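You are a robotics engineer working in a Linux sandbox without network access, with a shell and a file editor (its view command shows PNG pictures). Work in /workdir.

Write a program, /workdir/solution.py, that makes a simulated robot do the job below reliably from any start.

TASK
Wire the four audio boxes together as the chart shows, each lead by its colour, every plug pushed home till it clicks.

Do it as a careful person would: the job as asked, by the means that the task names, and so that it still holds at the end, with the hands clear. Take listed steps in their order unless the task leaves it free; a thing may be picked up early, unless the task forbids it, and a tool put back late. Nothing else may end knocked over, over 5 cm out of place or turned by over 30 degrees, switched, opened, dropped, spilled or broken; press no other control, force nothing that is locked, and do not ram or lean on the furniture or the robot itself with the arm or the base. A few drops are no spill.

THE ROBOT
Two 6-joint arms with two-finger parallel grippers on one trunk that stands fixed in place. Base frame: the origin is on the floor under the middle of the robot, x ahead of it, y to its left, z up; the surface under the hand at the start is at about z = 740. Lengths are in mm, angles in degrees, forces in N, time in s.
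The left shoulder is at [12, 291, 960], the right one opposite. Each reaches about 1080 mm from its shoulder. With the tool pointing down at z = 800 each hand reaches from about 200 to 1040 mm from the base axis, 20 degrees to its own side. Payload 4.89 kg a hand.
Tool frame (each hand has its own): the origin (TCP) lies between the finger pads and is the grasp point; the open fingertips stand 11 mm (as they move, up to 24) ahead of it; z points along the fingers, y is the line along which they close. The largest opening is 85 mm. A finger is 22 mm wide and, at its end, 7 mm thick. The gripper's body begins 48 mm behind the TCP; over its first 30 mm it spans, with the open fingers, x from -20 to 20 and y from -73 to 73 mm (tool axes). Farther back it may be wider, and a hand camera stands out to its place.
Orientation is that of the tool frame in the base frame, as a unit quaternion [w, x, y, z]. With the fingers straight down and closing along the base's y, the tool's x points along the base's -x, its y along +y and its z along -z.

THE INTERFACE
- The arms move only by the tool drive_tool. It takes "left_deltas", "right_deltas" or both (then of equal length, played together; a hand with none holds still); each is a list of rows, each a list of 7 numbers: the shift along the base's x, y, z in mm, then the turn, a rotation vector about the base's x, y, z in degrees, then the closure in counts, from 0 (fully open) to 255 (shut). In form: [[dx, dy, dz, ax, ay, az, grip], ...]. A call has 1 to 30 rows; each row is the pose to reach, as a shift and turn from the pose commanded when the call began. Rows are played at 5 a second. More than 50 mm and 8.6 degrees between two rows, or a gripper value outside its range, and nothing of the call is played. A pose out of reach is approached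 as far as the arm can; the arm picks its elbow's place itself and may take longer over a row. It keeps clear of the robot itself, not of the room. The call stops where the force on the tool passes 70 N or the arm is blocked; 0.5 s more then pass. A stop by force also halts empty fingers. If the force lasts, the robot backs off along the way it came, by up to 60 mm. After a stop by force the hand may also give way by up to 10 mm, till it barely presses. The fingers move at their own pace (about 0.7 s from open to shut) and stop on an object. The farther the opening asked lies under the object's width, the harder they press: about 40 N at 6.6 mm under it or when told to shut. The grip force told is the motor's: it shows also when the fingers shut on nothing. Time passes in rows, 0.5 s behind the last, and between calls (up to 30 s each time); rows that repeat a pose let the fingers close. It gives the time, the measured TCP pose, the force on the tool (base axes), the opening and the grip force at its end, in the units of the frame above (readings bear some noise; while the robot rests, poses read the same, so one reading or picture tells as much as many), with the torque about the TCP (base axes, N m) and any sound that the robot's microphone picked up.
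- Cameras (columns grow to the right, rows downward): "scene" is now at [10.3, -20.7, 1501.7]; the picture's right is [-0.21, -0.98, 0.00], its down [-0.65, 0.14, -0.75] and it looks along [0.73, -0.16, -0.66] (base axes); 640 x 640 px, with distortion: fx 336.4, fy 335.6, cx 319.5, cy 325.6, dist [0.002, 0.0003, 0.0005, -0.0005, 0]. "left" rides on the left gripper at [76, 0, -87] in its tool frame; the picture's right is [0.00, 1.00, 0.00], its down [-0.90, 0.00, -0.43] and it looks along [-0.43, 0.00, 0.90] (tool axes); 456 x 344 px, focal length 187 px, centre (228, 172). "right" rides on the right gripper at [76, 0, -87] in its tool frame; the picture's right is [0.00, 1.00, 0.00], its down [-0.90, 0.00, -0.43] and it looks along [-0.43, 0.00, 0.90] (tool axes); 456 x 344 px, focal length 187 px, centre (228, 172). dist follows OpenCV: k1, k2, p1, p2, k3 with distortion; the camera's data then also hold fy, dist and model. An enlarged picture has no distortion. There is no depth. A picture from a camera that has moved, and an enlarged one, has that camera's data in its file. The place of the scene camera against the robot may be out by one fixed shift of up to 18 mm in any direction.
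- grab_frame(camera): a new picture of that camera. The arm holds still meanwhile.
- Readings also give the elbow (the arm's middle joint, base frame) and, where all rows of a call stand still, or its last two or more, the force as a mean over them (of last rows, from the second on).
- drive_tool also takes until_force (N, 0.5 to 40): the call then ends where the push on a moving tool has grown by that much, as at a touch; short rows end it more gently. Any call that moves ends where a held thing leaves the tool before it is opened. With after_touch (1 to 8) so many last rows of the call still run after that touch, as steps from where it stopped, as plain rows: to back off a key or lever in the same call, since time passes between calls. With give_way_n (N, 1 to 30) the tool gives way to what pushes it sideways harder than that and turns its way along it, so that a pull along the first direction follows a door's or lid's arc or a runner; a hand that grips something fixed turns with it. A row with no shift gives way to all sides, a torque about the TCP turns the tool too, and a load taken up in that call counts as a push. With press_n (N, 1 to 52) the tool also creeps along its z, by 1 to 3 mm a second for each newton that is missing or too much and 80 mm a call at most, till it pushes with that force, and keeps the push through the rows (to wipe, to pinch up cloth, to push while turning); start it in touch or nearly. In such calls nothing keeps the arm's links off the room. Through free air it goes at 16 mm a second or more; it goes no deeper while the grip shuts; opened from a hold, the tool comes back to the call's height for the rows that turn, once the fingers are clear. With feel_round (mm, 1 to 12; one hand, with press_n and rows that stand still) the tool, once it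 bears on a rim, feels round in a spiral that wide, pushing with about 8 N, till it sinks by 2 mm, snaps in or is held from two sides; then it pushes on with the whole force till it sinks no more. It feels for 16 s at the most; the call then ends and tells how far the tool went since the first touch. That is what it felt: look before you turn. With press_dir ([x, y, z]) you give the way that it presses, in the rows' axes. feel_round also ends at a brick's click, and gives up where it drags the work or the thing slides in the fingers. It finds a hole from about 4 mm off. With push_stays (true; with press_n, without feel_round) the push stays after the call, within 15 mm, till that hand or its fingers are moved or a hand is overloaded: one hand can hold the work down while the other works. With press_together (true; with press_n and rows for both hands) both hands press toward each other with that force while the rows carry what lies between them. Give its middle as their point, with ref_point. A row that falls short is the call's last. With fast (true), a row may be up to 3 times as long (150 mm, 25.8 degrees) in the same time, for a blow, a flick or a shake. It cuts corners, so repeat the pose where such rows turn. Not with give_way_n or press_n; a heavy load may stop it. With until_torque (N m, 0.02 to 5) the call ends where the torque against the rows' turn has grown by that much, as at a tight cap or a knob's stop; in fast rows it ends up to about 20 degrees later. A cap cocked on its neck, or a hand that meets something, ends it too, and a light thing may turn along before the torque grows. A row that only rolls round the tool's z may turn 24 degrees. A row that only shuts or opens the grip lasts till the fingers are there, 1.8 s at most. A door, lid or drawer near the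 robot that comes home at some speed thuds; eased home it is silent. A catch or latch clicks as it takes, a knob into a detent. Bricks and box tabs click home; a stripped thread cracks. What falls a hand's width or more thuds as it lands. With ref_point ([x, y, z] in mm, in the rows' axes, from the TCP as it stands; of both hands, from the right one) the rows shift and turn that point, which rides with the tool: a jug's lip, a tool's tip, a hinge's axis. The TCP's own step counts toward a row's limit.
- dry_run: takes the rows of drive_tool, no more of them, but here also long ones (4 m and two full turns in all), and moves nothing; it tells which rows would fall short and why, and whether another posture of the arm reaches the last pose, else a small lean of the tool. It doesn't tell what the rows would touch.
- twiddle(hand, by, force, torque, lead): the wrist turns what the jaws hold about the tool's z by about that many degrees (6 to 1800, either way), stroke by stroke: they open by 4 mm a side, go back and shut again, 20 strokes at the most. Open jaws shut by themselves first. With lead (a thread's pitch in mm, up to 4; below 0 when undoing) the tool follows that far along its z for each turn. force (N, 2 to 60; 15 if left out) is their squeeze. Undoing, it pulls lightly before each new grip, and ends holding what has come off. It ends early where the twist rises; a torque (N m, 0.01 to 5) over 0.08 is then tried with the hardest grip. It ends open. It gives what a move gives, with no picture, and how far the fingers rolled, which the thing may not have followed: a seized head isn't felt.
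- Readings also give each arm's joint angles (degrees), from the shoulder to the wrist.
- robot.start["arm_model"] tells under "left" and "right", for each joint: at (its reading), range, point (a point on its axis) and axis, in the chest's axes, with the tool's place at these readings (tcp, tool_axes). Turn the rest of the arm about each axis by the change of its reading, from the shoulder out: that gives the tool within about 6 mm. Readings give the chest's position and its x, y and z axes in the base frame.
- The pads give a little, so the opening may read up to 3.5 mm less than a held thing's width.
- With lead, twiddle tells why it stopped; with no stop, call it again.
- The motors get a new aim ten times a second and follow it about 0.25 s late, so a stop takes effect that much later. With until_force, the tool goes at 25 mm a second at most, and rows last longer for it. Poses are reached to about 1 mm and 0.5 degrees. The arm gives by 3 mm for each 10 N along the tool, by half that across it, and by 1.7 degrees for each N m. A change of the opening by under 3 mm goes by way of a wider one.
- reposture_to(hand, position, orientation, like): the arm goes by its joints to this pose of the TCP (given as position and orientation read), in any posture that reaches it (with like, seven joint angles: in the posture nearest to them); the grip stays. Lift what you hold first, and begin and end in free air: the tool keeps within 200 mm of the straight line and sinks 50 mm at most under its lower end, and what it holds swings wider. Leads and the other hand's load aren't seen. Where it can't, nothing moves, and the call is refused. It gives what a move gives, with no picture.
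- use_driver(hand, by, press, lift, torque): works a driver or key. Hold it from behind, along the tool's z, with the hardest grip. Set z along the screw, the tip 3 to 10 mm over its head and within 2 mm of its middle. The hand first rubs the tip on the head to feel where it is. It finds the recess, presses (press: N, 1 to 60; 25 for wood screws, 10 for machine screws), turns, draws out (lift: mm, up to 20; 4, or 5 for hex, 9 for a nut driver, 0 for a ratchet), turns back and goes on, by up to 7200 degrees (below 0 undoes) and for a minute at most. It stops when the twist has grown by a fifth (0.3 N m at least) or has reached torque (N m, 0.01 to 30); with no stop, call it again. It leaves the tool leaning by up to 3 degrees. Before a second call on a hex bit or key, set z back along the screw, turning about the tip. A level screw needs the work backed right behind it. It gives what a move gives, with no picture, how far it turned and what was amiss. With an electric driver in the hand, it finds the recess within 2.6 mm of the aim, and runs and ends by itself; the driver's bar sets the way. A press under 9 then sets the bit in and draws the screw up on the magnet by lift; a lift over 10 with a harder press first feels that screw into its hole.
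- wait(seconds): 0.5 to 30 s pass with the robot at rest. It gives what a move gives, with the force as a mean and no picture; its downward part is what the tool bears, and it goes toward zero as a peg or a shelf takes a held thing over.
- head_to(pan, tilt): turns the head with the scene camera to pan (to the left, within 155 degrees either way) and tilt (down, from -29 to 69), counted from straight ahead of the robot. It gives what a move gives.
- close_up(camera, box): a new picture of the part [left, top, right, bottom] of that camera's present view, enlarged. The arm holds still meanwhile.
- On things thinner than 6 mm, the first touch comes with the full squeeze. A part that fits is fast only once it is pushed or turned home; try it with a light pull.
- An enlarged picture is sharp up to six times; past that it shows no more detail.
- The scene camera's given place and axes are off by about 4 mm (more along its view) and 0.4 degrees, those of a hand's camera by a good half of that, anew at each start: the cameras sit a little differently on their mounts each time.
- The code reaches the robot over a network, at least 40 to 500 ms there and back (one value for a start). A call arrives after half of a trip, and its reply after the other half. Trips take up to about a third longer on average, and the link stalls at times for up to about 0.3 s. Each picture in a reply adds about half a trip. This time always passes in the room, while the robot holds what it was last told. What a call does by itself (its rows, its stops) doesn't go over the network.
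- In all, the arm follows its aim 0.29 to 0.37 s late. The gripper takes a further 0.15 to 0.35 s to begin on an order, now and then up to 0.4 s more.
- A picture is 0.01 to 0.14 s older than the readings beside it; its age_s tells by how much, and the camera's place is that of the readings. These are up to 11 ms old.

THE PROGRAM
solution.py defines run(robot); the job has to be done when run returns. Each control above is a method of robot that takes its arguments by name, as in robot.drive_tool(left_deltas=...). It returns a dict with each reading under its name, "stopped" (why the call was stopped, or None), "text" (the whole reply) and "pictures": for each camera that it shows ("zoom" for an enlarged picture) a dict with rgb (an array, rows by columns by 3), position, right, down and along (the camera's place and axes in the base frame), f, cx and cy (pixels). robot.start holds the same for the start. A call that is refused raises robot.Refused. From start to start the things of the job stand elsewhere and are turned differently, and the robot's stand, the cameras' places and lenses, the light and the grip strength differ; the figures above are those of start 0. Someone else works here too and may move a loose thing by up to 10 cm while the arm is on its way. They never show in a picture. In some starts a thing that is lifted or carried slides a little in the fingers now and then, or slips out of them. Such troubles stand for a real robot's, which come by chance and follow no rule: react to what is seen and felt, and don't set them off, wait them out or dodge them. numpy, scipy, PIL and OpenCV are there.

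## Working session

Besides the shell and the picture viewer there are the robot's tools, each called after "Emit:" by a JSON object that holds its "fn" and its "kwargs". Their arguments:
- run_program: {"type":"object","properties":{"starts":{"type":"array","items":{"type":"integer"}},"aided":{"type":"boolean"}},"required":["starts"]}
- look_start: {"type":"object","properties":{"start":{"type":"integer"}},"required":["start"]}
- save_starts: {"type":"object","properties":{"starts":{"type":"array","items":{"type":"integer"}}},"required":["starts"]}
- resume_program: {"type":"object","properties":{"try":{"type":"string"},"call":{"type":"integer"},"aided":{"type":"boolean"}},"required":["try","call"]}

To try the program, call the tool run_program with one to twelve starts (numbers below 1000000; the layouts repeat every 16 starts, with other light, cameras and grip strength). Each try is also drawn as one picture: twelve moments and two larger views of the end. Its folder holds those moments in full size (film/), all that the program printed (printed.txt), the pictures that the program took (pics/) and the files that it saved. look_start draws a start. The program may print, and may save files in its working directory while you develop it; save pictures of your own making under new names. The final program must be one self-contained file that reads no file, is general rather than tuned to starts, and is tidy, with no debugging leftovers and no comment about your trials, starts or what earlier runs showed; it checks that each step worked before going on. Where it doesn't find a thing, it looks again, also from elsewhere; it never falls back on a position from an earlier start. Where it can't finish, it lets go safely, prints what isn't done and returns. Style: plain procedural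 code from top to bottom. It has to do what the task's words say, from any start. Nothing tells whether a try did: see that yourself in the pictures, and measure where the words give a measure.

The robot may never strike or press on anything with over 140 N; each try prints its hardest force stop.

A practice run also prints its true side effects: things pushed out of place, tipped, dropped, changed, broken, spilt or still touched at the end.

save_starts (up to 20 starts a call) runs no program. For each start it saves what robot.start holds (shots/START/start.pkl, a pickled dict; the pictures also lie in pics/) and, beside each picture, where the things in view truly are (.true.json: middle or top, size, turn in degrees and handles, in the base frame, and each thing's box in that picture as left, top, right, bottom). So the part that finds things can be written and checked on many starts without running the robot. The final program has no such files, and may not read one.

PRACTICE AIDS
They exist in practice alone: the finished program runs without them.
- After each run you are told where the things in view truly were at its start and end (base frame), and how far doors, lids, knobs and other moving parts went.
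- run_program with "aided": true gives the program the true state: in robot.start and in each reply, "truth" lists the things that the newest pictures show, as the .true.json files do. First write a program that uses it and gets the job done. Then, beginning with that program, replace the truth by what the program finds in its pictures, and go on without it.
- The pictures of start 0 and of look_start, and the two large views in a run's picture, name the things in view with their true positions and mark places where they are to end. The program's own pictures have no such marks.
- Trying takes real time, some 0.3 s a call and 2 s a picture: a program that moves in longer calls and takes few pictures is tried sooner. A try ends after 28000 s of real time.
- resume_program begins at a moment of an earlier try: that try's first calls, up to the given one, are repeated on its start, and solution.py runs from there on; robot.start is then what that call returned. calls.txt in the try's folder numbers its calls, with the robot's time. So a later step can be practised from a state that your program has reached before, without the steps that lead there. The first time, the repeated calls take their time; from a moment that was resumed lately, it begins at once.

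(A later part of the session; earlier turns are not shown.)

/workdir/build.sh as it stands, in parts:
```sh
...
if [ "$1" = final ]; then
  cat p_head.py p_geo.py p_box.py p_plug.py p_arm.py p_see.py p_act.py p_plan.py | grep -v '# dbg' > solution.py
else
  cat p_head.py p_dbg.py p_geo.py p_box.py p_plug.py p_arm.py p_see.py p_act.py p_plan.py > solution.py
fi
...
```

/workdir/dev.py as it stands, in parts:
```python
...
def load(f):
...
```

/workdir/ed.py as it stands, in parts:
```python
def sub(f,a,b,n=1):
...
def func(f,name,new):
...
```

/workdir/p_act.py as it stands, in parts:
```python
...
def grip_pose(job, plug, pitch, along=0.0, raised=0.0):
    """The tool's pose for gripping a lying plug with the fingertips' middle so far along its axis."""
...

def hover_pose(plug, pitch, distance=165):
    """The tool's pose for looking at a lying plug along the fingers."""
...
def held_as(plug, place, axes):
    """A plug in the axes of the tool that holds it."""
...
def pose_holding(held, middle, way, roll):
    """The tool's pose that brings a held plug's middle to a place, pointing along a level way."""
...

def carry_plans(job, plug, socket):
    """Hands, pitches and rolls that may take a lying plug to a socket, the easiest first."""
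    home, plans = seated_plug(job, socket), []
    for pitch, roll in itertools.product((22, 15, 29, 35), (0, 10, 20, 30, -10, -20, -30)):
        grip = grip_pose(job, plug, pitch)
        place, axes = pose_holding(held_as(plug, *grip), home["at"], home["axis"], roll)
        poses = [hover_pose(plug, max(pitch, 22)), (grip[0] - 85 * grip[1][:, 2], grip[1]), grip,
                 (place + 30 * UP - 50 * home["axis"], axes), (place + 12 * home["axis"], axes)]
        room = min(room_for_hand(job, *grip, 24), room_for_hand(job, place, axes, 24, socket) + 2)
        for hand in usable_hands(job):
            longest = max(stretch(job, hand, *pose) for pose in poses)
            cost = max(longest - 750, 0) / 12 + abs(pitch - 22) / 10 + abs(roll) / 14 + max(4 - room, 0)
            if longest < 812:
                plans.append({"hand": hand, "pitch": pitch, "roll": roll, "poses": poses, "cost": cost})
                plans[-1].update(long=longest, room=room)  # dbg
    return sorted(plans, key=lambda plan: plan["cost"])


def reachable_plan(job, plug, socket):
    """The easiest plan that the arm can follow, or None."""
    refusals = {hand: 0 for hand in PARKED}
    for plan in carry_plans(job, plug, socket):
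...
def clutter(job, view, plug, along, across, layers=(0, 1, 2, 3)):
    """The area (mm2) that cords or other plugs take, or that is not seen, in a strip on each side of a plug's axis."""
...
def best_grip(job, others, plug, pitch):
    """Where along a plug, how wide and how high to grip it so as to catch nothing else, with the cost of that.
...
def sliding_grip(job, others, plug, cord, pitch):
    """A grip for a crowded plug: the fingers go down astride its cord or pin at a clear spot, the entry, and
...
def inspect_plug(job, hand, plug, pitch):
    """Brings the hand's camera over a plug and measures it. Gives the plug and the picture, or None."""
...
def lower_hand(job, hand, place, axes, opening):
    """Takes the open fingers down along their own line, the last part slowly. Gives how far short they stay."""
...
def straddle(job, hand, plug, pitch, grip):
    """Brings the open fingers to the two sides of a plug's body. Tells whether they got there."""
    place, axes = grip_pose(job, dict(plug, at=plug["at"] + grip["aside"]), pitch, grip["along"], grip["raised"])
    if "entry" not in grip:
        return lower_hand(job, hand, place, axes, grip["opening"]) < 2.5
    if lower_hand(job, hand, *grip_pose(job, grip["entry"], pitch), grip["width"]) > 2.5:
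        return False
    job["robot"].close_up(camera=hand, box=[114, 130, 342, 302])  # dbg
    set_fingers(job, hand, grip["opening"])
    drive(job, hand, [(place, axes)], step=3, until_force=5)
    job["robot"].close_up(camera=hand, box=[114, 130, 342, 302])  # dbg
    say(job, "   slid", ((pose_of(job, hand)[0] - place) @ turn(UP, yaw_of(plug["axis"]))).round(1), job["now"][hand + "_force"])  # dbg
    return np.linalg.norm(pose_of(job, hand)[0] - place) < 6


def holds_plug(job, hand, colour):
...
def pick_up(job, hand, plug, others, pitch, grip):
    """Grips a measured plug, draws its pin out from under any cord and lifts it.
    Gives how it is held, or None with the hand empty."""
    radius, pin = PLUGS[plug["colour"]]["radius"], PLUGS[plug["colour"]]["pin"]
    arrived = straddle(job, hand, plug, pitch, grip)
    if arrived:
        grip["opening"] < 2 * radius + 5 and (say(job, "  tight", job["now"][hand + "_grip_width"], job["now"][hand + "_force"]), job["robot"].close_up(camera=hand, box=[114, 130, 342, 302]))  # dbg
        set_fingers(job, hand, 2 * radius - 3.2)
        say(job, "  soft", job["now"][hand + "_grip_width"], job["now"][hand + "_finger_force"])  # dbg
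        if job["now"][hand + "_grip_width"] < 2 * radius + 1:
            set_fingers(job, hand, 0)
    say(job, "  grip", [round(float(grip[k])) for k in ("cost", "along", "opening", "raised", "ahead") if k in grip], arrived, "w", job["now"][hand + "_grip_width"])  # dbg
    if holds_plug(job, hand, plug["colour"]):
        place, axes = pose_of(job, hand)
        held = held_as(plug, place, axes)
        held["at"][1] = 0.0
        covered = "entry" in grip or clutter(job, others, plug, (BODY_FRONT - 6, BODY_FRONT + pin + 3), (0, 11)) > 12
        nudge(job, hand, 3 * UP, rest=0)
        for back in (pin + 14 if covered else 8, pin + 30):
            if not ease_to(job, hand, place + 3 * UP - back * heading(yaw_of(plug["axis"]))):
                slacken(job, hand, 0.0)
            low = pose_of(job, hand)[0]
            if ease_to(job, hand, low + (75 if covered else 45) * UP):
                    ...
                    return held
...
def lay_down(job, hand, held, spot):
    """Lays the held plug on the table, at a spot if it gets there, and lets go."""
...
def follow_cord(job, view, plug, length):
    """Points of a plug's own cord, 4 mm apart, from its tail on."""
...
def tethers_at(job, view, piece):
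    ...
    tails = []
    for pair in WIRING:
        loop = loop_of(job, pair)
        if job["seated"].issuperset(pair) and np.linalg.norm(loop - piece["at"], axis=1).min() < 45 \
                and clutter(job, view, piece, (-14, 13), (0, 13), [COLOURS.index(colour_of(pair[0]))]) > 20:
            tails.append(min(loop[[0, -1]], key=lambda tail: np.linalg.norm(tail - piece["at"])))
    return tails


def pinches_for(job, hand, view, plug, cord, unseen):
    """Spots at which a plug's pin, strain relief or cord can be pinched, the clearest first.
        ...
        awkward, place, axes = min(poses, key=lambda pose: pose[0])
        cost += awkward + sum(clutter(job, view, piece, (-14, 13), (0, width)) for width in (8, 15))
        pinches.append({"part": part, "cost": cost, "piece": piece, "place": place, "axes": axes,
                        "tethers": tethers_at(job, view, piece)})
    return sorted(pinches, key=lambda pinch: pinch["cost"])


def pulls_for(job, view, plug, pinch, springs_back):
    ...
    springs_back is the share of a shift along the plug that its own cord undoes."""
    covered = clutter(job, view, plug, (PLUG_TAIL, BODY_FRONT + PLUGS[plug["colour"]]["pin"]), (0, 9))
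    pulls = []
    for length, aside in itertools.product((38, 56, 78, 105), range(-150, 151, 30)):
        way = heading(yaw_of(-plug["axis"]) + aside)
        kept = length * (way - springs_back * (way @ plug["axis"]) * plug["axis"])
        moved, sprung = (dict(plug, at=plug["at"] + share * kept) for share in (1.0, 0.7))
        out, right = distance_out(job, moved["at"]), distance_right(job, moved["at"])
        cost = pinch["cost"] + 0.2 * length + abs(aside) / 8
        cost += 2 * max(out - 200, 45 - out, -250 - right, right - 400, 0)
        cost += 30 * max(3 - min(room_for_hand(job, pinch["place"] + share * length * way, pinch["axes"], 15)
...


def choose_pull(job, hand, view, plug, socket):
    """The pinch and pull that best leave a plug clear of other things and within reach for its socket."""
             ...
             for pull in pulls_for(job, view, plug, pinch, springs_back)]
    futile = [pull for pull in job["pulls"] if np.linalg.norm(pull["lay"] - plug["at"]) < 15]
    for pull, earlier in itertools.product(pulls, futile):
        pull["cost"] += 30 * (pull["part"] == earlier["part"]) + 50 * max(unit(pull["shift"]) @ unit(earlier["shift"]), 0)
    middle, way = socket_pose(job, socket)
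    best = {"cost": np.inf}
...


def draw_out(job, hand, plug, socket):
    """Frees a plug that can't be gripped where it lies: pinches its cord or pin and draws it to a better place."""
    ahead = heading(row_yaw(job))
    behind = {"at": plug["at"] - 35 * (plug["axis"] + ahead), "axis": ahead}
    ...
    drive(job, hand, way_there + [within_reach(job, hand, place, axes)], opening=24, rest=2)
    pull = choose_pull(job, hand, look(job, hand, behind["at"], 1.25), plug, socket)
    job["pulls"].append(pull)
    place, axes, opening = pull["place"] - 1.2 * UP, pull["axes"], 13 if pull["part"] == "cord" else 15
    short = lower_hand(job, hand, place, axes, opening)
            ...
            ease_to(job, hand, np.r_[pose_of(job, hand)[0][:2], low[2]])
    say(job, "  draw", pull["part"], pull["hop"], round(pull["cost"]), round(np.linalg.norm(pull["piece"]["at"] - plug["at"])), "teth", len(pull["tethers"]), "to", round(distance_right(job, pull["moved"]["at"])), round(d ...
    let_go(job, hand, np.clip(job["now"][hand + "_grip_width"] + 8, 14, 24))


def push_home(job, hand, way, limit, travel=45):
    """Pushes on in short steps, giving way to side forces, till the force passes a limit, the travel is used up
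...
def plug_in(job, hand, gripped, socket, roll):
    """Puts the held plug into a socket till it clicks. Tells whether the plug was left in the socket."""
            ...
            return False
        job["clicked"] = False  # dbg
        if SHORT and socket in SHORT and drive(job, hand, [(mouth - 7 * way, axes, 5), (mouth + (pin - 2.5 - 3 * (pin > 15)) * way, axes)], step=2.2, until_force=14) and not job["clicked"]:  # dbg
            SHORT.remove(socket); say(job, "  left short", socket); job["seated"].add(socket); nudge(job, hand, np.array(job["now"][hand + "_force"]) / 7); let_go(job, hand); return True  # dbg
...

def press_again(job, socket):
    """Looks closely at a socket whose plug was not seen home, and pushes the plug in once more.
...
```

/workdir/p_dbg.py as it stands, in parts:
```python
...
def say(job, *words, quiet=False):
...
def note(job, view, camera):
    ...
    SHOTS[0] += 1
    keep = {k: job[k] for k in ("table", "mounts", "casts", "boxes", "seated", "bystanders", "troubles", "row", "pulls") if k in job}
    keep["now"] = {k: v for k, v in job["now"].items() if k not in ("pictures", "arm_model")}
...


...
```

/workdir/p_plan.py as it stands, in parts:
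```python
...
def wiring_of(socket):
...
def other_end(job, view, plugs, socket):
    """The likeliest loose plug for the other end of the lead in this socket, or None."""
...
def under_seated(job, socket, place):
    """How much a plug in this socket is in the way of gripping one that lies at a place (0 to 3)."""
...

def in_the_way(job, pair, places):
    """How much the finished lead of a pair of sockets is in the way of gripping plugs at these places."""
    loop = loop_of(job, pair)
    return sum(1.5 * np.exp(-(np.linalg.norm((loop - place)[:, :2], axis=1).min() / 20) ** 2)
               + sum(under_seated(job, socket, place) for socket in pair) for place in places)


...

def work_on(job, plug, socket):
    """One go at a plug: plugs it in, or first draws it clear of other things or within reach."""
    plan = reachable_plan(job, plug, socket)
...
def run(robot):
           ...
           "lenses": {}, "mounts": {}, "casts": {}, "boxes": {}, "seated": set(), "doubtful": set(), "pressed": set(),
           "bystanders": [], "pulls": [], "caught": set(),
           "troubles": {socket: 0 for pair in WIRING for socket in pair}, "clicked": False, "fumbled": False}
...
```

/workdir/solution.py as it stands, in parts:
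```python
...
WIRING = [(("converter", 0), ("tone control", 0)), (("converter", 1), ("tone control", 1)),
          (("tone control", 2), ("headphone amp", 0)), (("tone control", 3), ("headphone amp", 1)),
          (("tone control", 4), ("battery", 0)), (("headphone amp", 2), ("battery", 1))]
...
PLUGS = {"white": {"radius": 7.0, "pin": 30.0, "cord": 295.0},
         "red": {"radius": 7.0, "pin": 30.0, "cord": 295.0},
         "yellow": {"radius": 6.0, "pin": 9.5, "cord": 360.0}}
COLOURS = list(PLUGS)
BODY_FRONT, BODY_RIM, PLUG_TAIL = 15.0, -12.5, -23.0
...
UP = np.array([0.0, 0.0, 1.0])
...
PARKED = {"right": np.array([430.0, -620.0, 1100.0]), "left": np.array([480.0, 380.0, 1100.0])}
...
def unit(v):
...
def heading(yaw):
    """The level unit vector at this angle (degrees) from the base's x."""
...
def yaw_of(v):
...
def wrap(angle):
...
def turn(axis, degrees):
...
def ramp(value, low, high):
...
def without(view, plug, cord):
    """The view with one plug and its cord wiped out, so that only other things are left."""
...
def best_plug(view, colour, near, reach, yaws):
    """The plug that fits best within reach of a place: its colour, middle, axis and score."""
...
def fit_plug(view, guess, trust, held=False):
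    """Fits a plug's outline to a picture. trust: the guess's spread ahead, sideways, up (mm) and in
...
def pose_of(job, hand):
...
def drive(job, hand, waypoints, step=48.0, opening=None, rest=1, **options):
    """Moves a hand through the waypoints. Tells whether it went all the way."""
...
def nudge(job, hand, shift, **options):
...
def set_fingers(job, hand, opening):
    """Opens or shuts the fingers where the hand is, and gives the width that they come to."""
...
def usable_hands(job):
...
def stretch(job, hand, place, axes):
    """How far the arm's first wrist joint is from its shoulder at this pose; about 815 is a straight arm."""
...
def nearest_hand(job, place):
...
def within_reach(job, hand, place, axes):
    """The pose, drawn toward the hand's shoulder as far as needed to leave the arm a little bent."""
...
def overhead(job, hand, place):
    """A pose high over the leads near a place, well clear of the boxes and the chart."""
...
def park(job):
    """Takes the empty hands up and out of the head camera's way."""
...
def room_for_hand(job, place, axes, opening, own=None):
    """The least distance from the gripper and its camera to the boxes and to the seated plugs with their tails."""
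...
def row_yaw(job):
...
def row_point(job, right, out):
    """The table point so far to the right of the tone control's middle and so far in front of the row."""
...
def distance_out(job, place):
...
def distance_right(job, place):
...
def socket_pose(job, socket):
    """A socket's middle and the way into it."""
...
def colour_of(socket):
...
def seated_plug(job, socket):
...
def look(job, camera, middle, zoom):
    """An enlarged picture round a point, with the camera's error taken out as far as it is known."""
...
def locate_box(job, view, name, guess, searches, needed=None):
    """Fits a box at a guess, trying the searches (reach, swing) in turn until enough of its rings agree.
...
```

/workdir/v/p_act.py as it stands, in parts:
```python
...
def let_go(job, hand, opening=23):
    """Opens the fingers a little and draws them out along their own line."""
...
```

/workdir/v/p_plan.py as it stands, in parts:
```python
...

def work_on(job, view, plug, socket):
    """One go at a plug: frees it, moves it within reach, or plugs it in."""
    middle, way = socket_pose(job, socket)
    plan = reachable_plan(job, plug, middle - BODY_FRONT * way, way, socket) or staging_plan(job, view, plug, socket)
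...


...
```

```bash
cd /workdir && grep -h "slid \|grip \[" runs/02[089]_*/log.txt runs/018_*/log.txt | awk '{$1="";print}' | grep -v "grip \[[0-9], " | sort -t'[' -k2 -n | awk '{printf "%s | ", $0} NR%3==0{print ""}'; echo; grep -h "grip \[[0-9], " runs/02[89]_*/log.txt | wc -l;  grep -h "grip \[[0-9], .*False" runs/02[89]_*/log.txt
```

```text
 grip [ 0. 0. 22. 0.] short -0.0 w 11.2 |  grip [ 0. 0. 22. 0.] short -0.0 w 11.5 |  grip [ 0. 0. 22. 0.] short -0.0 w 11.6 | 
 grip [ 0. 0. 22. 0.] short -0.1 w 11.0 |  grip [ 0. 0. 22. 0.] short -0.1 w 11.1 |  grip [ 0. 0. 22. 0.] short -0.2 w 11.3 | 
 grip [ 0. 0. 22. 0.] short -0.2 w 11.4 |  grip [ 0. 0. 22. 0.] short -0.2 w 11.5 |  grip [ 0. 0. 22. 0.] short -0.3 w 11.1 | 
 grip [ 0. 0. 22. 0.] short -0.3 w 11.1 |  grip [ 0. 0. 22. 0.] short -0.3 w 11.3 |  grip [ 0. 0. 22. 0.] short -0.3 w 11.5 | 
 grip [ 0. 0. 22. 0.] short -0.4 w 11.0 |  grip [ 0. 0. 22. 0.] short -0.4 w 11.1 |  grip [ 0. 0. 22. 0.] short -0.4 w 11.2 | 
 grip [ 0. 0. 22. 0.] short -0.4 w 11.3 |  grip [ 0. 0. 22. 0.] short -0.5 w 11.3 |  grip [ 0. 0. 22. 0.] short -0.5 w 11.4 | 
 grip [ 0. 0. 22. 0.] short -0.6 w 10.9 |  grip [ 0. 0. 22. 0.] short -0.6 w 11.3 |  grip [ 0. 0. 22. 0.] short -0.7 w 12.2 | 
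 grip [ 0. 0. 22. 0.] short -0.8 w 11.4 |  grip [ 0. 0. 22. 0.] short -0.9 w 10.9 |  grip [ 0. 0. 22. 0.] short -0.9 w 11.1 | 
 grip [ 0. 0. 22. 0.] short -0.9 w 11.3 |  grip [ 0. 0. 22. 0.] short -1.3 w 11.1 |  grip [ 0. 0. 22. 0.] short -1.3 w 11.2 | 
 grip [ 0. 0. 22. 0.] short -1.4 w 11.2 |  grip [ 0. 0. 22. 0.] short -1.5 w 11.5 |  grip [ 0. 0. 22. 0.] short -1.8 w 10.9 | 
 grip [ 0. 0. 22. 0.] short 0.0 w 11.3 |  grip [ 0. 0. 22. 0.] short 0.0 w 11.8 |  grip [ 0. 0. 22. 0.] short 0.1 w 11.1 | 
 grip [ 0. 0. 22. 0.] short 0.2 w 11.2 |  grip [ 0. 0. 22. 0.] short 0.2 w 11.2 |  grip [ 0. 0. 22. 0.] short 0.2 w 11.3 | 
 grip [ 0. 0. 22. 0.] short 0.2 w 11.3 |  grip [ 0. 0. 22. 0.] short 0.3 w 11.0 |  grip [ 0. 0. 22. 0.] short 0.3 w 11.1 | 
 grip [ 0. 0. 22. 0.] short 0.3 w 11.2 |  grip [ 0. 0. 22. 0.] short 0.3 w 11.3 |  grip [ 0. 0. 22. 0.] short 0.3 w 11.3 | 
 grip [ 0. 0. 22. 0.] short 0.3 w 11.4 |  grip [ 0. 0. 22. 0.] short 0.4 w 11.2 |  grip [ 0. 0. 22. 0.] short 0.4 w 11.2 | 
 grip [ 0. 0. 22. 0.] short 0.4 w 11.3 |  grip [ 0. 0. 22. 0.] short 0.5 w 11.0 |  grip [ 0. 0. 22. 0.] short 0.6 w 11.1 | 
 grip [ 0. 0. 22. 0.] short 0.6 w 11.1 |  grip [ 0. 0. 22. 0.] short 0.6 w 11.2 |  grip [ 0. 0. 22. 0.] short 0.6 w 11.2 | 
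 grip [ 0. 0. 22. 0.] short 0.7 w 10.9 |  grip [ 0. 0. 22. 0.] short 0.7 w 11.0 |  grip [ 0. 0. 22. 0.] short 0.7 w 11.0 | 
 grip [ 0. 0. 22. 0.] short 0.7 w 11.2 |  grip [ 0. 0. 22. 0.] short 0.7 w 11.2 |  grip [ 0. 0. 22. 0.] short 1.0 w 11.2 | 
 grip [ 0. 0. 22. 0.] short 1.1 w 11.1 |  grip [ 0. 0. 22. 0.] short 1.4 w 10.9 |  grip [ 0. 0. 22. 0.] short 1.8 w 10.9 | 
 grip [ 0. 0. 22. 0.] short 1.8 w 11.2 |  grip [ 0. 0. 22. 0.] short 2.1 w 11.2 |  grip [ 0. 0. 24. 0.] short -0.0 w 12.8 | 
 grip [ 0. 0. 24. 0.] short -0.0 w 13.6 |  grip [ 0. 0. 24. 0.] short -0.1 w 12.7 |  grip [ 0. 0. 24. 0.] short -0.1 w 12.7 | 
 grip [ 0. 0. 24. 0.] short -0.1 w 12.8 |  grip [ 0. 0. 24. 0.] short -0.1 w 12.8 |  grip [ 0. 0. 24. 0.] short -0.1 w 13.0 | 
 grip [ 0. 0. 24. 0.] short -0.1 w 13.0 |  grip [ 0. 0. 24. 0.] short -0.1 w 13.1 |  grip [ 0. 0. 24. 0.] short -0.1 w 13.1 | 
 grip [ 0. 0. 24. 0.] short -0.1 w 13.2 |  grip [ 0. 0. 24. 0.] short -0.1 w 13.2 |  grip [ 0. 0. 24. 0.] short -0.2 w 13.0 | 
 grip [ 0. 0. 24. 0.] short -0.2 w 13.2 |  grip [ 0. 0. 24. 0.] short -0.2 w 13.2 |  grip [ 0. 0. 24. 0.] short -0.2 w 13.3 | 
 grip [ 0. 0. 24. 0.] short -0.3 w 12.7 |  grip [ 0. 0. 24. 0.] short -0.3 w 12.8 |  grip [ 0. 0. 24. 0.] short -0.3 w 12.8 | 
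 grip [ 0. 0. 24. 0.] short -0.3 w 12.9 |  grip [ 0. 0. 24. 0.] short -0.4 w 12.6 |  grip [ 0. 0. 24. 0.] short -0.4 w 12.7 | 
 grip [ 0. 0. 24. 0.] short -0.4 w 13.0 |  grip [ 0. 0. 24. 0.] short -0.4 w 13.0 |  grip [ 0. 0. 24. 0.] short -0.4 w 13.3 | 
 grip [ 0. 0. 24. 0.] short -0.5 w 12.8 |  grip [ 0. 0. 24. 0.] short -0.5 w 13.1 |  grip [ 0. 0. 24. 0.] short -0.5 w 13.1 | 
 grip [ 0. 0. 24. 0.] short -0.5 w 13.3 |  grip [ 0. 0. 24. 0.] short -0.6 w 12.6 |  grip [ 0. 0. 24. 0.] short -0.6 w 12.7 | 
 grip [ 0. 0. 24. 0.] short -0.6 w 12.8 |  grip [ 0. 0. 24. 0.] short -0.6 w 13.0 |  grip [ 0. 0. 24. 0.] short -0.7 w 12.8 | 
 grip [ 0. 0. 24. 0.] short -0.8 w 12.6 |  grip [ 0. 0. 24. 0.] short -0.8 w 12.7 |  grip [ 0. 0. 24. 0.] short -0.8 w 12.8 | 
 grip [ 0. 0. 24. 0.] short -0.8 w 12.9 |  grip [ 0. 0. 24. 0.] short -0.9 w 13.0 |  grip [ 0. 0. 24. 0.] short -1.1 w 12.7 | 
 grip [ 0. 0. 24. 0.] short -1.1 w 13.1 |  grip [ 0. 0. 24. 0.] short -1.2 w 12.9 |  grip [ 0. 0. 24. 0.] short -1.3 w 12.9 | 
 grip [ 0. 0. 24. 0.] short -1.3 w 13.0 |  grip [ 0. 0. 24. 0.] short -1.3 w 13.2 |  grip [ 0. 0. 24. 0.] short -1.4 w 12.8 | 
 grip [ 0. 0. 24. 0.] short -1.5 w 12.9 |  grip [ 0. 0. 24. 0.] short -2.0 w 12.8 |  grip [ 0. 0. 24. 0.] short 0.0 w 12.7 | 
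 grip [ 0. 0. 24. 0.] short 0.1 w 12.5 |  grip [ 0. 0. 24. 0.] short 0.1 w 12.6 |  grip [ 0. 0. 24. 0.] short 0.1 w 12.7 | 
 grip [ 0. 0. 24. 0.] short 0.1 w 12.8 |  grip [ 0. 0. 24. 0.] short 0.1 w 12.8 |  grip [ 0. 0. 24. 0.] short 0.1 w 12.9 | 
 grip [ 0. 0. 24. 0.] short 0.1 w 12.9 |  grip [ 0. 0. 24. 0.] short 0.1 w 12.9 |  grip [ 0. 0. 24. 0.] short 0.1 w 13.0 | 
 grip [ 0. 0. 24. 0.] short 0.1 w 13.0 |  grip [ 0. 0. 24. 0.] short 0.2 w 12.6 |  grip [ 0. 0. 24. 0.] short 0.2 w 12.6 | 
 grip [ 0. 0. 24. 0.] short 0.2 w 12.7 |  grip [ 0. 0. 24. 0.] short 0.2 w 12.7 |  grip [ 0. 0. 24. 0.] short 0.2 w 12.9 | 
 grip [ 0. 0. 24. 0.] short 0.2 w 13.2 |  grip [ 0. 0. 24. 0.] short 0.2 w 13.8 |  grip [ 0. 0. 24. 0.] short 0.3 w 12.6 | 
 grip [ 0. 0. 24. 0.] short 0.3 w 12.6 |  grip [ 0. 0. 24. 0.] short 0.3 w 12.7 |  grip [ 0. 0. 24. 0.] short 0.3 w 12.7 | 
 grip [ 0. 0. 24. 0.] short 0.3 w 12.8 |  grip [ 0. 0. 24. 0.] short 0.3 w 12.8 |  grip [ 0. 0. 24. 0.] short 0.3 w 13.0 | 
 grip [ 0. 0. 24. 0.] short 0.3 w 13.1 |  grip [ 0. 0. 24. 0.] short 0.3 w 13.1 |  grip [ 0. 0. 24. 0.] short 0.3 w 13.5 | 
 grip [ 0. 0. 24. 0.] short 0.3 w 13.9 |  grip [ 0. 0. 24. 0.] short 0.4 w 12.5 |  grip [ 0. 0. 24. 0.] short 0.4 w 12.6 | 
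 grip [ 0. 0. 24. 0.] short 0.4 w 12.6 |  grip [ 0. 0. 24. 0.] short 0.4 w 12.8 |  grip [ 0. 0. 24. 0.] short 0.4 w 12.9 | 
 grip [ 0. 0. 24. 0.] short 0.4 w 12.9 |  grip [ 0. 0. 24. 0.] short 0.4 w 13.0 |  grip [ 0. 0. 24. 0.] short 0.4 w 13.0 | 
 grip [ 0. 0. 24. 0.] short 0.4 w 13.1 |  grip [ 0. 0. 24. 0.] short 0.4 w 13.3 |  grip [ 0. 0. 24. 0.] short 0.5 w 12.8 | 
 grip [ 0. 0. 24. 0.] short 0.5 w 13.6 |  grip [ 0. 0. 24. 0.] short 0.6 w 12.6 |  grip [ 0. 0. 24. 0.] short 0.6 w 12.7 | 
 grip [ 0. 0. 24. 0.] short 0.6 w 12.7 |  grip [ 0. 0. 24. 0.] short 0.6 w 12.9 |  grip [ 0. 0. 24. 0.] short 0.7 w 12.7 | 
 grip [ 0. 0. 24. 0.] short 0.7 w 12.8 |  grip [ 0. 0. 24. 0.] short 0.7 w 12.9 |  grip [ 0. 0. 24. 0.] short 0.7 w 13.4 | 
 grip [ 0. 0. 24. 0.] short 0.7 w 13.5 |  grip [ 0. 0. 24. 0.] short 0.8 w 12.6 |  grip [ 0. 0. 24. 0.] short 0.8 w 12.9 | 
 grip [ 0. 0. 24. 0.] short 0.8 w 12.9 |  grip [ 0. 0. 24. 0.] short 0.8 w 13.9 |  grip [ 0. 0. 24. 0.] short 0.9 w 12.7 | 
 grip [ 0. 0. 24. 0.] short 0.9 w 12.7 |  grip [ 0. 0. 24. 0.] short 0.9 w 12.8 |  grip [ 0. 0. 24. 0.] short 0.9 w 12.8 | 
 grip [ 0. 0. 24. 0.] short 0.9 w 13.2 |  grip [ 0. 0. 24. 0.] short 0.9 w 13.5 |  grip [ 0. 0. 24. 0.] short 1.0 w 12.9 | 
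 grip [ 0. 0. 24. 0.] short 1.3 w 12.5 |  grip [ 0. 0. 24. 0.] short 1.3 w 13.3 |  grip [ 0. 0. 24. 0.] short 1.3 w 13.5 | 
 grip [ 0. 0. 24. 0.] short 1.4 w 13.3 |  grip [ 0. 0. 24. 0.] short 1.5 w 12.5 |  grip [ 0. 0. 24. 0.] short 1.5 w 12.7 | 
 grip [ 0. 0. 24. 0.] short 2.1 w 12.6 |  grip [ 0. 0. 24. 0.] short 2.6 w 24.1 |  grip [ 0.1 0. 22. 0. ] short -0.3 w 11.2 | 
 grip [ 0.1 0. 24. 0. ] short -1.3 w 12.8 |  grip [ 0.5 0. 22. 0. ] short -0.0 w 11.5 |  grip [ 0.6 0. 24. 0. ] short 0.4 w 12.8 | 
 grip [ 0.7 0. 22. 0. ] short -2.3 w 11.4 |  grip [ 1.2 -3. 24. 0. ] short -0.6 w 12.9 |  grip [ 1.2 -3. 24. 0. ] short 0.6 w 12.5 | 
 grip [ 1.2 2. 22. 0. ] short -0.1 w 11.3 |  grip [ 1.2 2. 24. 0. ] short -0.9 w 12.9 |  grip [ 1.4 0. 18.4 0. ] short -1.1 w 11.2 | 
 grip [ 1.4 0. 20.4 0. ] short -0.3 w 13.5 |  grip [ 1.4 0. 20.4 0. ] short 0.3 w 13.3 |  grip [ 2.2 2. 24. 0. ] short 0.8 w 12.9 | 
 grip [ 2.4 -5. 24. 0. ] short -0.4 w 13.0 |  grip [ 2.4 0. 20.4 0. ] short -0.2 w 12.7 |  grip [ 2.6 -3. 20.4 0. ] short -1.2 w 12.9 | 
 grip [ 2.6 -5. 24. 0. ] short 0.6 w 13.1 |  grip [ 3.4 -3. 20.4 0. ] short 0.4 w 13.2 |  grip [ 3.4 2. 20.4 0. ] short -1.0 w 13.3 | 
 grip [ 4.5 2. 20.4 1.5] short -0.7 w 13.4 |  grip [ 4.5 2. 20.4 1.5] short 2.0 w 13.4 |  grip [ 7.1 2. 20.4 1.5] short -0.6 w 13.1 | 
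 grip [ 8.8 2. 20.4 1.5] short 1.4 w 13.0 |  grip [10, 0, 16, 2] True w 11.2 |  grip [10.2 -5. 20.4 1.5] short 2.1 w 12.7 | 
 grip [10.3 -5. 20.4 0. ] short -0.3 w 13.4 |  grip [10.8 0. 20.4 1.5] short 0.1 w 13.2 |  grip [12, 2, 18, 2] True w 13.5 | 
 grip [12.1 2. 18.4 1.5] short 0.1 w 11.1 |  grip [13, 0, 18, 2] False w 18.6 |  grip [14, -5, 18, 0] True w 11.1 | 
 grip [14, 0, 16, 2] True w 11.2 |  grip [14, 0, 18, 2] True w 12.8 |  grip [14, 0, 18, 2] True w 13.3 | 
 grip [14, 2, 18, 2] False w 18.0 |  grip [15, 0, 16, 2] True w 12.1 |  grip [15, 2, 20, 2] True w 13.3 | 
 grip [16, 0, 24, 0] True w 12.8 |  grip [16, 2, 18, 2] True w 13.4 |  grip [17, -5, 18, 2] True w 12.9 | 
 grip [17, 2, 20, 2] True w 13.3 |  grip [17.2 0. 20.4 1.5] short -0.2 w 12.6 |  grip [19, 2, 20, 0] True w 13.0 | 
 grip [20, 0, 18, 2] False w 18.2 |  grip [23, 2, 18, 2] False w 18.9 |  grip [24, 2, 18, 2] False w 18.2 | 
 grip [25, 2, 18, 2] False w 17.8 |  grip [26.5 2. 20.4 1.5] short 0.2 w 13.3 |  grip [27, 2, 18, 2] False w 18.9 | 
 grip [28, 2, 18, 2] False w 17.9 |  grip [52, 2, 18, 0] True w 12.9 | 
259
 529   grip [0, 0, 24, 0] False w 23.3
 856   grip [0, 0, 24, 0] False w 23.6
```

```bash
cd /workdir && cat > t28.py <<'E'
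# fit the landing model
import pickle,re,numpy as np
rows=pickle.load(open('land.pkl','rb')); seen=set(); A=[]
for r in rows:
    key=(r[0],r[1],r[3].split('lay')[1][:2],round(r[2]/8))
    if key in seen: continue
    seen.add(key)
    m=re.search(r'first rel\((.*?)\) land rel\((.*?)\)',r[3]); a=eval(m[1]); b=eval(m[2])
    if abs(a[2])>42: continue
    rel2=a[0]+44*np.cos(np.radians(a[2])); d2=a[1]-44*np.sin(np.radians(a[2]))
    A.append((rel2,d2,*b,r[0]>=4))
A=np.array(A)
for lo,hi in ((-40,20),(20,80),(80,135),(135,165),(165,190),(190,260)):
    B=A[(A[:,0]>=lo)&(A[:,0]<hi)]
    k=np.polyfit(B[:,1],B[:,3],1)
    print(lo,hi,len(B),'drel',np.percentile(B[:,2]-B[:,0],[5,25,50,75,95]).round(),'dd',np.percentile(B[:,3]-B[:,1],[5,25,50,75,95]).round(),'fit',k.round(2),np.std(B[:,3]-np.polyval(k,B[:,1])).round(),'yaw',np.percentile(B[:,4],[5,50,95]).round())
B=A[A[:,0]>100]; print(np.corrcoef(B[:,2]-B[:,0],B[:,3]-B[:,1])[0,1])
E
python t28.py
```

```text
-40 20 10 drel [-16.   9.  19.  40.  56.] dd [-74. -52. -26. -23.  -7.] fit [ 0.75 -9.44] 23.0 yaw [-43.  12.  59.]
20 80 10 drel [-7. 14. 20. 31. 48.] dd [-63. -43. -32. -18.   3.] fit [0.61 9.67] 16.0 yaw [-61. -26. -13.]
80 135 19 drel [-8. -2.  0. 11. 25.] dd [-39. -27. -12.  -6.  -1.] fit [  0.95 -10.85] 13.0 yaw [-59. -37. -14.]
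135 165 26 drel [-13. -11.  -4.   4.  13.] dd [-34. -18. -11.  -7.   2.] fit [  0.97 -10.78] 11.0 yaw [-60. -44. -19.]
165 190 16 drel [-19.  -8.  -4.   7.  28.] dd [-53. -15.  -3.   2.  12.] fit [0.84 3.28] 20.0 yaw [-64. -48. -25.]
190 260 12 drel [-56. -30. -24. -11.   3.] dd [-39. -31.  -9.   1.   9.] fit [0.83 4.21] 16.0 yaw [-73. -54. -36.]
-0.4455619321224966
```

```bash
cd /workdir && mkdir -p v6 && cp p_*.py v6/ && cat ed.py && cat > e8.py <<'E'
from ed import *
import re
A='p_act.py'; P='p_plan.py'
# sliding grips go
s=open(A).read()
s=re.sub(r'def sliding_grip.*?\n\n\n','',s,flags=re.S,count=1)
s=re.sub(r'def straddle.*?\n\n\n','',s,flags=re.S,count=1)
s=''.join(l for l in s.splitlines(True) if 'SHORT' not in l and l!='        job["clicked"] = False  # dbg\n')
open(A,'w').write(s)
sub(A,'''    arrived = straddle(job, hand, plug, pitch, grip)
    if arrived:
        grip["opening"] < 2 * radius + 5 and (say(job, "  tight", job["now"][hand + "_grip_width"], job["now"][hand + "_force"]), job["robot"].close_up(camera=hand, box=[114, 130, 342, 302]))  # dbg
''','''    place, axes = grip_pose(job, dict(plug, at=plug["at"] + grip["aside"]), pitch, grip["along"], grip["raised"])
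    arrived = lower_hand(job, hand, place, axes, grip["opening"]) < 2.5
    if arrived:
''')
sub(A,'''        say(job, "  soft", job["now"][hand + "_grip_width"], job["now"][hand + "_finger_force"])  # dbg
''','')
sub(A,'covered = "entry" in grip or clutter(','covered = clutter(')
func(A,'carry_plans','''def carry_plans(job, plug, socket):
    """Hands, pitches and rolls that may take a plug to a socket, or push or pull one that is in it, the easiest
    first."""
    home, plans = seated_plug(job, socket), []
    lying = np.linalg.norm(plug["at"] - home["at"]) > 1
    for pitch, roll in itertools.product((22, 15, 29, 35), (0, 10, 20, 30, -10, -20, -30)):
        grip = grip_pose(job, plug, pitch)
        place, axes = pose_holding(held_as(plug, *grip), home["at"], home["axis"], roll)
        grip = grip if lying else (place, axes)
        poses = [hover_pose(plug, max(pitch, 22))] if lying else []
        poses += [(grip[0] - 85 * grip[1][:, 2], grip[1]), grip, (place + 30 * UP - 50 * home["axis"], axes),
                  (place + 12 * home["axis"], axes)]
        room = min(room_for_hand(job, *grip, 24, socket), room_for_hand(job, place, axes, 24, socket) + 2)
        for hand in usable_hands(job):
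            longest = max(stretch(job, hand, *pose) for pose in poses)
            cost = max(longest - 750, 0) / 12 + abs(pitch - 22) / 10 + abs(roll) / 14 + max(4 - room, 0)
            if longest < 812:
                plans.append({"hand": hand, "pitch": pitch, "roll": roll, "poses": poses, "cost": cost})
                plans[-1].update(long=longest, room=room)  # dbg
    return sorted(plans, key=lambda plan: plan["cost"])
''')
func(A,'press_again','''def grip_seated(job, socket):
    """Looks closely at the plug in a socket and grips it. Gives the hand and the measured plug, or None with
    the hands empty. A socket that is seen empty is noted as such."""
    name, home = socket[0], seated_plug(job, socket)
    way, plan = home["axis"], reachable_plan(job, home, socket)
    if not plan:
        return None
    hand = plan["hand"]
    drive(job, hand, [overhead(job, hand, home["at"]), within_reach(job, hand, *hover_pose(home, 22))],
          opening=24, rest=2)
    view = look(job, hand, home["at"], 2.2)
    plug = best_plug(view, home["colour"], home["at"] - 10 * way, 14, yaw_of(way) + np.arange(-12, 13, 6))
    plug = fit_plug(view, plug, np.array([3, 3, 0.3, 8, 1]))
    say(job, "seated", socket, hand, plan["pitch"], plan["roll"], ((plug["at"] - home["at"]) @ turn(UP, yaw_of(way))).round(1), round(plug["score"], 2), round(plug["fit"], 2))  # dbg
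    if plug["score"] < 0.9 or plug["fit"] < 0.4:
        found = locate_box(job, view, name, job["boxes"][name], ((0, 0), (8, 3)), 0.6)
        if found and found[1][socket[1]] > 0.7:
            job["seated"].remove(socket)
        return None
    held = held_as(plug, *grip_pose(job, plug, plan["pitch"], -2))
    place, axes = pose_holding(held, plug["at"], plug["axis"], plan["roll"])
    if lower_hand(job, hand, place, axes, 2 * PLUGS[plug["colour"]]["radius"] + 9) < 2.5:
        set_fingers(job, hand, 0)
    if holds_plug(job, hand, plug["colour"]):
        return hand, plug
    let_go(job, hand)
    return None


def press_again(job, socket):
    """Pushes a plug that was not seen home in once more. Tells whether it is home then."""
    gripped, home = grip_seated(job, socket), seated_plug(job, socket)
    if gripped:
        hand, plug = gripped
        job["clicked"] = False
        push_home(job, hand, home["axis"], 17, max((home["at"] - plug["at"]) @ home["axis"], 0) + 3)
        say(job, "  pressed", job["clicked"], job["now"][hand + "_force"])  # dbg
        nudge(job, hand, np.array(job["now"][hand + "_force"]) / 7, rest=0)
        let_go(job, hand)
    return bool(gripped)


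def pull_out(job, hand, socket):
    """Draws the gripped plug out of its socket. Tells whether it came."""
    way, pin = socket_pose(job, socket)[1], PLUGS[colour_of(socket)]["pin"]
    start = pose_of(job, hand)[0]
    for _ in range(12):
        nudge(job, hand, -2.5 * way, step=1.3, rest=0)
        say(job, "   out", round((start - pose_of(job, hand)[0]) @ way, 1), round(job["now"][hand + "_force"] @ way, 1), job["now"].get("heard"))  # dbg
        if job["now"][hand + "_force"] @ way > 25 or (start - pose_of(job, hand)[0]) @ way > 9:
            break
    if job["now"][hand + "_force"] @ way > 6:
        drive(job, hand, [(start, pose_of(job, hand)[1])], step=2)
        return False
    nudge(job, hand, -(pin + 6) * way, step=3, until_force=8)
    return True
''')
# draws
sub(A,'''        cost += awkward + sum(clutter(job, view, piece, (-14, 13), (0, width)) for width in (8, 15))
''','''        cost += awkward + sum(clutter(job, view, piece, (-14, 13), (0, width)) for width in (8, 15))
        cost += sum(80 for pull in futile_pulls(job, plug) if np.linalg.norm(pull["piece"]["at"] - piece["at"]) < 10)
''')
sub(A,'''def pinches_for(''','''def futile_pulls(job, plug):
    """The earlier pulls that left a plug about where it was."""
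    return [pull for pull in job["pulls"] if np.linalg.norm(pull["lay"] - plug["at"]) < 15]


def pinches_for(''')
sub(A,'''    pulls = []
    for length, aside in itertools.product((38, 56, 78, 105), range(-150, 151, 30)):
        way = heading(yaw_of(-plug["axis"]) + aside)
        kept = length * (way - springs_back * (way @ plug["axis"]) * plug["axis"])
''','''    follows, pulls = ramp(np.linalg.norm(pinch["piece"]["at"] - plug["at"]), 115, 33), []
    for length, aside in itertools.product((38, 56, 78, 105), range(-150, 151, 30)):
        way = heading(yaw_of(-plug["axis"]) + aside)
        along = way @ pinch["piece"]["axis"]
        kept = length * (along * (1 - springs_back) * plug["axis"] + follows * (way - along * pinch["piece"]["axis"]))
''')
sub(A,'''        cost += 2 * max(out - 200,''','''        cost += sum(50 * max(way @ unit(pull["shift"]), 0) for pull in futile_pulls(job, plug))
        cost += 2 * max(out - 200,''')
sub(A,'''    futile = [pull for pull in job["pulls"] if np.linalg.norm(pull["lay"] - plug["at"]) < 15]
    for pull, earlier in itertools.product(pulls, futile):
        pull["cost"] += 30 * (pull["part"] == earlier["part"]) + 50 * max(unit(pull["shift"]) @ unit(earlier["shift"]), 0)
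''','')
sub(A,'''def draw_out(job, hand, plug, socket):
    """Frees a plug that can't be gripped where it lies: pinches its cord or pin and draws it to a better place."""
''','''def look_for_pull(job, hand, plug, socket):
    """Looks at a plug and its cord from above, and gives the best pull for it."""
''')
sub(A,'''    pull = choose_pull(job, hand, look(job, hand, behind["at"], 1.25), plug, socket)
    job["pulls"].append(pull)
''','''    return choose_pull(job, hand, look(job, hand, behind["at"], 1.25), plug, socket)


def draw_out(job, hand, pull):
    """Pinches the cord or pin of a plug that can't be gripped where it lies, and draws it to a better place."""
    job["pulls"].append(pull)
''')
sub(A,'round(np.linalg.norm(pull["piece"]["at"] - plug["at"])), "teth"','round(np.linalg.norm(pull["piece"]["at"] - pull["lay"])), "teth"')
# plan
func(P,'loop_of','''def loop_between(first, last):
    """Points along the loop that a lead makes between its two plugs."""
    ends = [plug["at"] + PLUG_TAIL * plug["axis"] for plug in (first, last)]
    t = np.linspace(0, 1, 50)[:, None]
    for bulge in range(40, 260, 8):
        loop = ((1 - t) ** 3 * ends[0] + 3 * t * (1 - t) ** 2 * (ends[0] - bulge * first["axis"])
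                + 3 * t ** 2 * (1 - t) * (ends[1] - bulge * last["axis"]) + t ** 3 * ends[1])
        if np.linalg.norm(np.diff(loop, axis=0), axis=1).sum() > PLUGS[first["colour"]]["cord"]:
            break
    return loop


def loop_of(job, pair):
    return loop_between(*(seated_plug(job, socket) for socket in pair))


def nearness(loop, place, width):
    """1 for a place that lies on a loop, fading over the width."""
    return np.exp(-(np.linalg.norm((loop - place)[:, :2], axis=1).min() / width) ** 2)
''')
func(P,'in_the_way','''def in_the_way(job, pair, places):
    """How much the finished lead of a pair of sockets is in the way of gripping plugs at these places."""
    loop = loop_of(job, pair)
    return sum(1.5 * nearness(loop, place, 20) + sum(under_seated(job, socket, place) for socket in pair)
               for place in places)
''')
sub(P,'''    for pair in WIRING:
        for end in (0, 1):
            if pair[end] in job["seated"] and pair[1 - end] not in job["seated"]:
                plug = other_end(job, view, plugs, pair[end])
                return plug and (plug, pair[1 - end])
''','''    begun = [(pair[end], pair[1 - end]) for pair in WIRING for end in (0, 1)
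             if pair[end] in job["seated"] and pair[1 - end] not in job["seated"]]
    if begun:
        seated, socket = min(begun, key=lambda ends: ends[1] in job["waiting"])
        plug = other_end(job, view, plugs, seated)
        return plug and (plug, socket)
''')
func(P,'work_on','''def blocker_of(job, view, plug, socket):
    """The socket whose seated plug, with its cord, is most in the way of the second plug of a lead, or None."""
    options = [(1.0, None)]
    for pair in WIRING:
        if job["seated"].issuperset(pair) and job["seated"].intersection(wiring_of(socket)):
            loop, own = loop_of(job, pair), COLOURS.index(colour_of(pair[0]))
            beside = clutter(job, view, plug, (-35, 25), (8, 24), [own]) / 120
            for end, half in zip(pair, (loop[:18], loop[-18:])):
                if end not in job["unplugged"]:
                    options.append((under_seated(job, end, plug["at"]) + (1 + beside) * nearness(half, plug["at"], 35), end))
    say(job, "  blockers", [(round(c, 1), s) for c, s in options[1:] if c > 0.3])  # dbg
    return max(options, key=lambda option: option[0])[1]


def resting_spot(job, view, hand, blocker, plug, socket):
    """Where to lay the plug from the socket blocker, clear of a plug that is to go into its socket first."""
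    pair = wiring_of(blocker)
    fixed, side = seated_plug(job, pair[blocker == pair[0]]), -1 if blocker == pair[0] else 1
    colour, spots = fixed["colour"], []
    leads = [other for other in WIRING if other != pair and job["seated"].intersection(other)]
    for apart, out in itertools.product(range(60, 191, 13), range(70, 146, 15)):
        place = row_point(job, distance_right(job, fixed["at"]) + side * apart, out) + PLUGS[colour]["radius"] * UP
        spot = {"colour": colour, "at": place, "axis": heading(row_yaw(job) - side * (0.3 * apart - 5))}
        cost = sum(clutter(job, view, spot, (-25, 45), (0, 22), [layer]) / (300 if other == colour else 100)
                   for layer, other in enumerate(COLOURS))
        cost += sum(in_the_way(job, other, [place]) for other in leads) + abs(out - 95) / 60
        cost += 6 * nearness(np.vstack([loop_between(fixed, spot), place, place + 35 * spot["axis"]]), plug["at"], 42)
        spots.append((cost, spot))
    for cost, spot in sorted(spots, key=lambda option: option[0])[:20]:
        if any(plan["hand"] == hand and plan["cost"] < 6 for plan in carry_plans(job, spot, blocker)):
            say(job, "  spot", round(cost, 1), round(distance_right(job, spot["at"])), round(distance_out(job, spot["at"])))  # dbg
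            return spot
    return None


def make_room(job, view, plug, socket):
    """Takes out a seated plug that is in the way of a loose one, and lays it aside till that one is in.
    Tells whether there was such a plug."""
    blocker = blocker_of(job, view, plug, socket)
    plan = blocker and reachable_plan(job, seated_plug(job, blocker), blocker)
    spot = plan and resting_spot(job, view, plan["hand"], blocker, plug, socket)
    if not spot:
        return False
    job["unplugged"].add(blocker)
    if any(hand != plan["hand"] and np.linalg.norm(pose_of(job, hand)[0] - PARKED[hand]) > 20 for hand in PARKED):
        park(job)
    gripped = grip_seated(job, blocker)
    if gripped:
        hand, held = gripped[0], held_as(gripped[1], *pose_of(job, gripped[0]))
        if pull_out(job, hand, blocker):
            job["seated"].remove(blocker)
            job["waiting"].add(blocker)
            job["bystanders"] = job["bystanders"] + [spot]
            lay_down(job, hand, held, spot)
        else:
            let_go(job, hand)
    return True


def work_on(job, view, plug, socket):
    """One go at a plug: plugs it in, or first gets it clear of other things or within reach."""
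    plan = reachable_plan(job, plug, socket)
    say(job, plug["colour"], "s,d,yaw", round(distance_right(job, plug["at"])), round(distance_out(job, plug["at"])), round(wrap(yaw_of(plug["axis"]) - row_yaw(job))), "->", socket, plan and [plan[k] if k == "hand" else round(plan[k]) for k in ("hand", "pitch", "roll", "long", "room")])  # dbg
    troubles = job["troubles"][socket]
    seen = plan and inspect_plug(job, plan["hand"], plug, plan["pitch"])
    if not seen:
        if not plan or troubles % 3 == 2:
            park(job)
            free_plug(job, view, nearest_hand(job, plug["at"]), plug, socket)
        return
    hand, pitch = plan["hand"], plan["pitch"]
    plug, close = seen
    others = without(close, plug, follow_cord(job, close, plug, 50))
    grip = best_grip(job, others, plug, pitch)
    if job["fumbled"] or grip["cost"] > min(18 + 9 * troubles, 60):
        say(job, "  blocked", job["fumbled"], round(grip["cost"]), round(room_for_hand(job, *grip_pose(job, plug, pitch, grip["along"]), grip["opening"])))  # dbg
        job["fumbled"] = False
        free_plug(job, view, hand, plug, socket)
        return
    held = pick_up(job, hand, plug, others, pitch, grip)
    if not held or not plug_in(job, hand, held, socket, plan["roll"]):
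        job["fumbled"] = grip["cost"] > 8 or troubles > 0
        if held and holds_plug(job, hand, plug["colour"]):
            lay_down(job, hand, held, plug)
        elif held:
            let_go(job, hand)
''')
sub(P,'''def work_on(''','''def free_plug(job, view, hand, plug, socket):
    """Draws a plug clear where that promises well, and else makes room for it."""
    pull = look_for_pull(job, hand, plug, socket)
    say(job, "  best pull", pull["part"], round(pull["cost"]))  # dbg
    if pull["cost"] < 200 - 50 * job["troubles"][socket] or not make_room(job, view, plug, socket):
        draw_out(job, hand, pull)


def work_on(''')
sub(P,'work_on(job, plug, socket)\n        job["tr','work_on(job, view, plug, socket)\n        job["waiting"] -= job["seated"]\n        job["tr')
sub(P,'"bystanders": [], "pulls": [],','"bystanders": [], "pulls": [], "unplugged": set(), "waiting": set(),')
sub('p_dbg.py','"row", "pulls")','"row", "pulls", "unplugged", "waiting")')
E
python e8.py && ./build.sh && wc -l solution.py
```

```text
def sub(f,a,b,n=1):
    s=open(f).read(); assert a in s,(f,a); open(f,'w').write(s.replace(a,b) if n==0 else s.replace(a,b,n))
def func(f,name,new):
    import re
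    s=open(f).read(); m=re.search(r'^def '+name+r'\(.*?(?=^\S|\Z)',s.replace('\n\n\n','\n\n\n'),re.S|re.M)
    i=s.index('def '+name+'('); m=re.compile(r'\n\n\n(?=\S|\Z)').search(s,i); j=m.end() if m else len(s)
    open(f,'w').write(s[:i]+(new.strip('\n')+'\n\n\n' if new else '')+s[j:])
1788 solution.py
```

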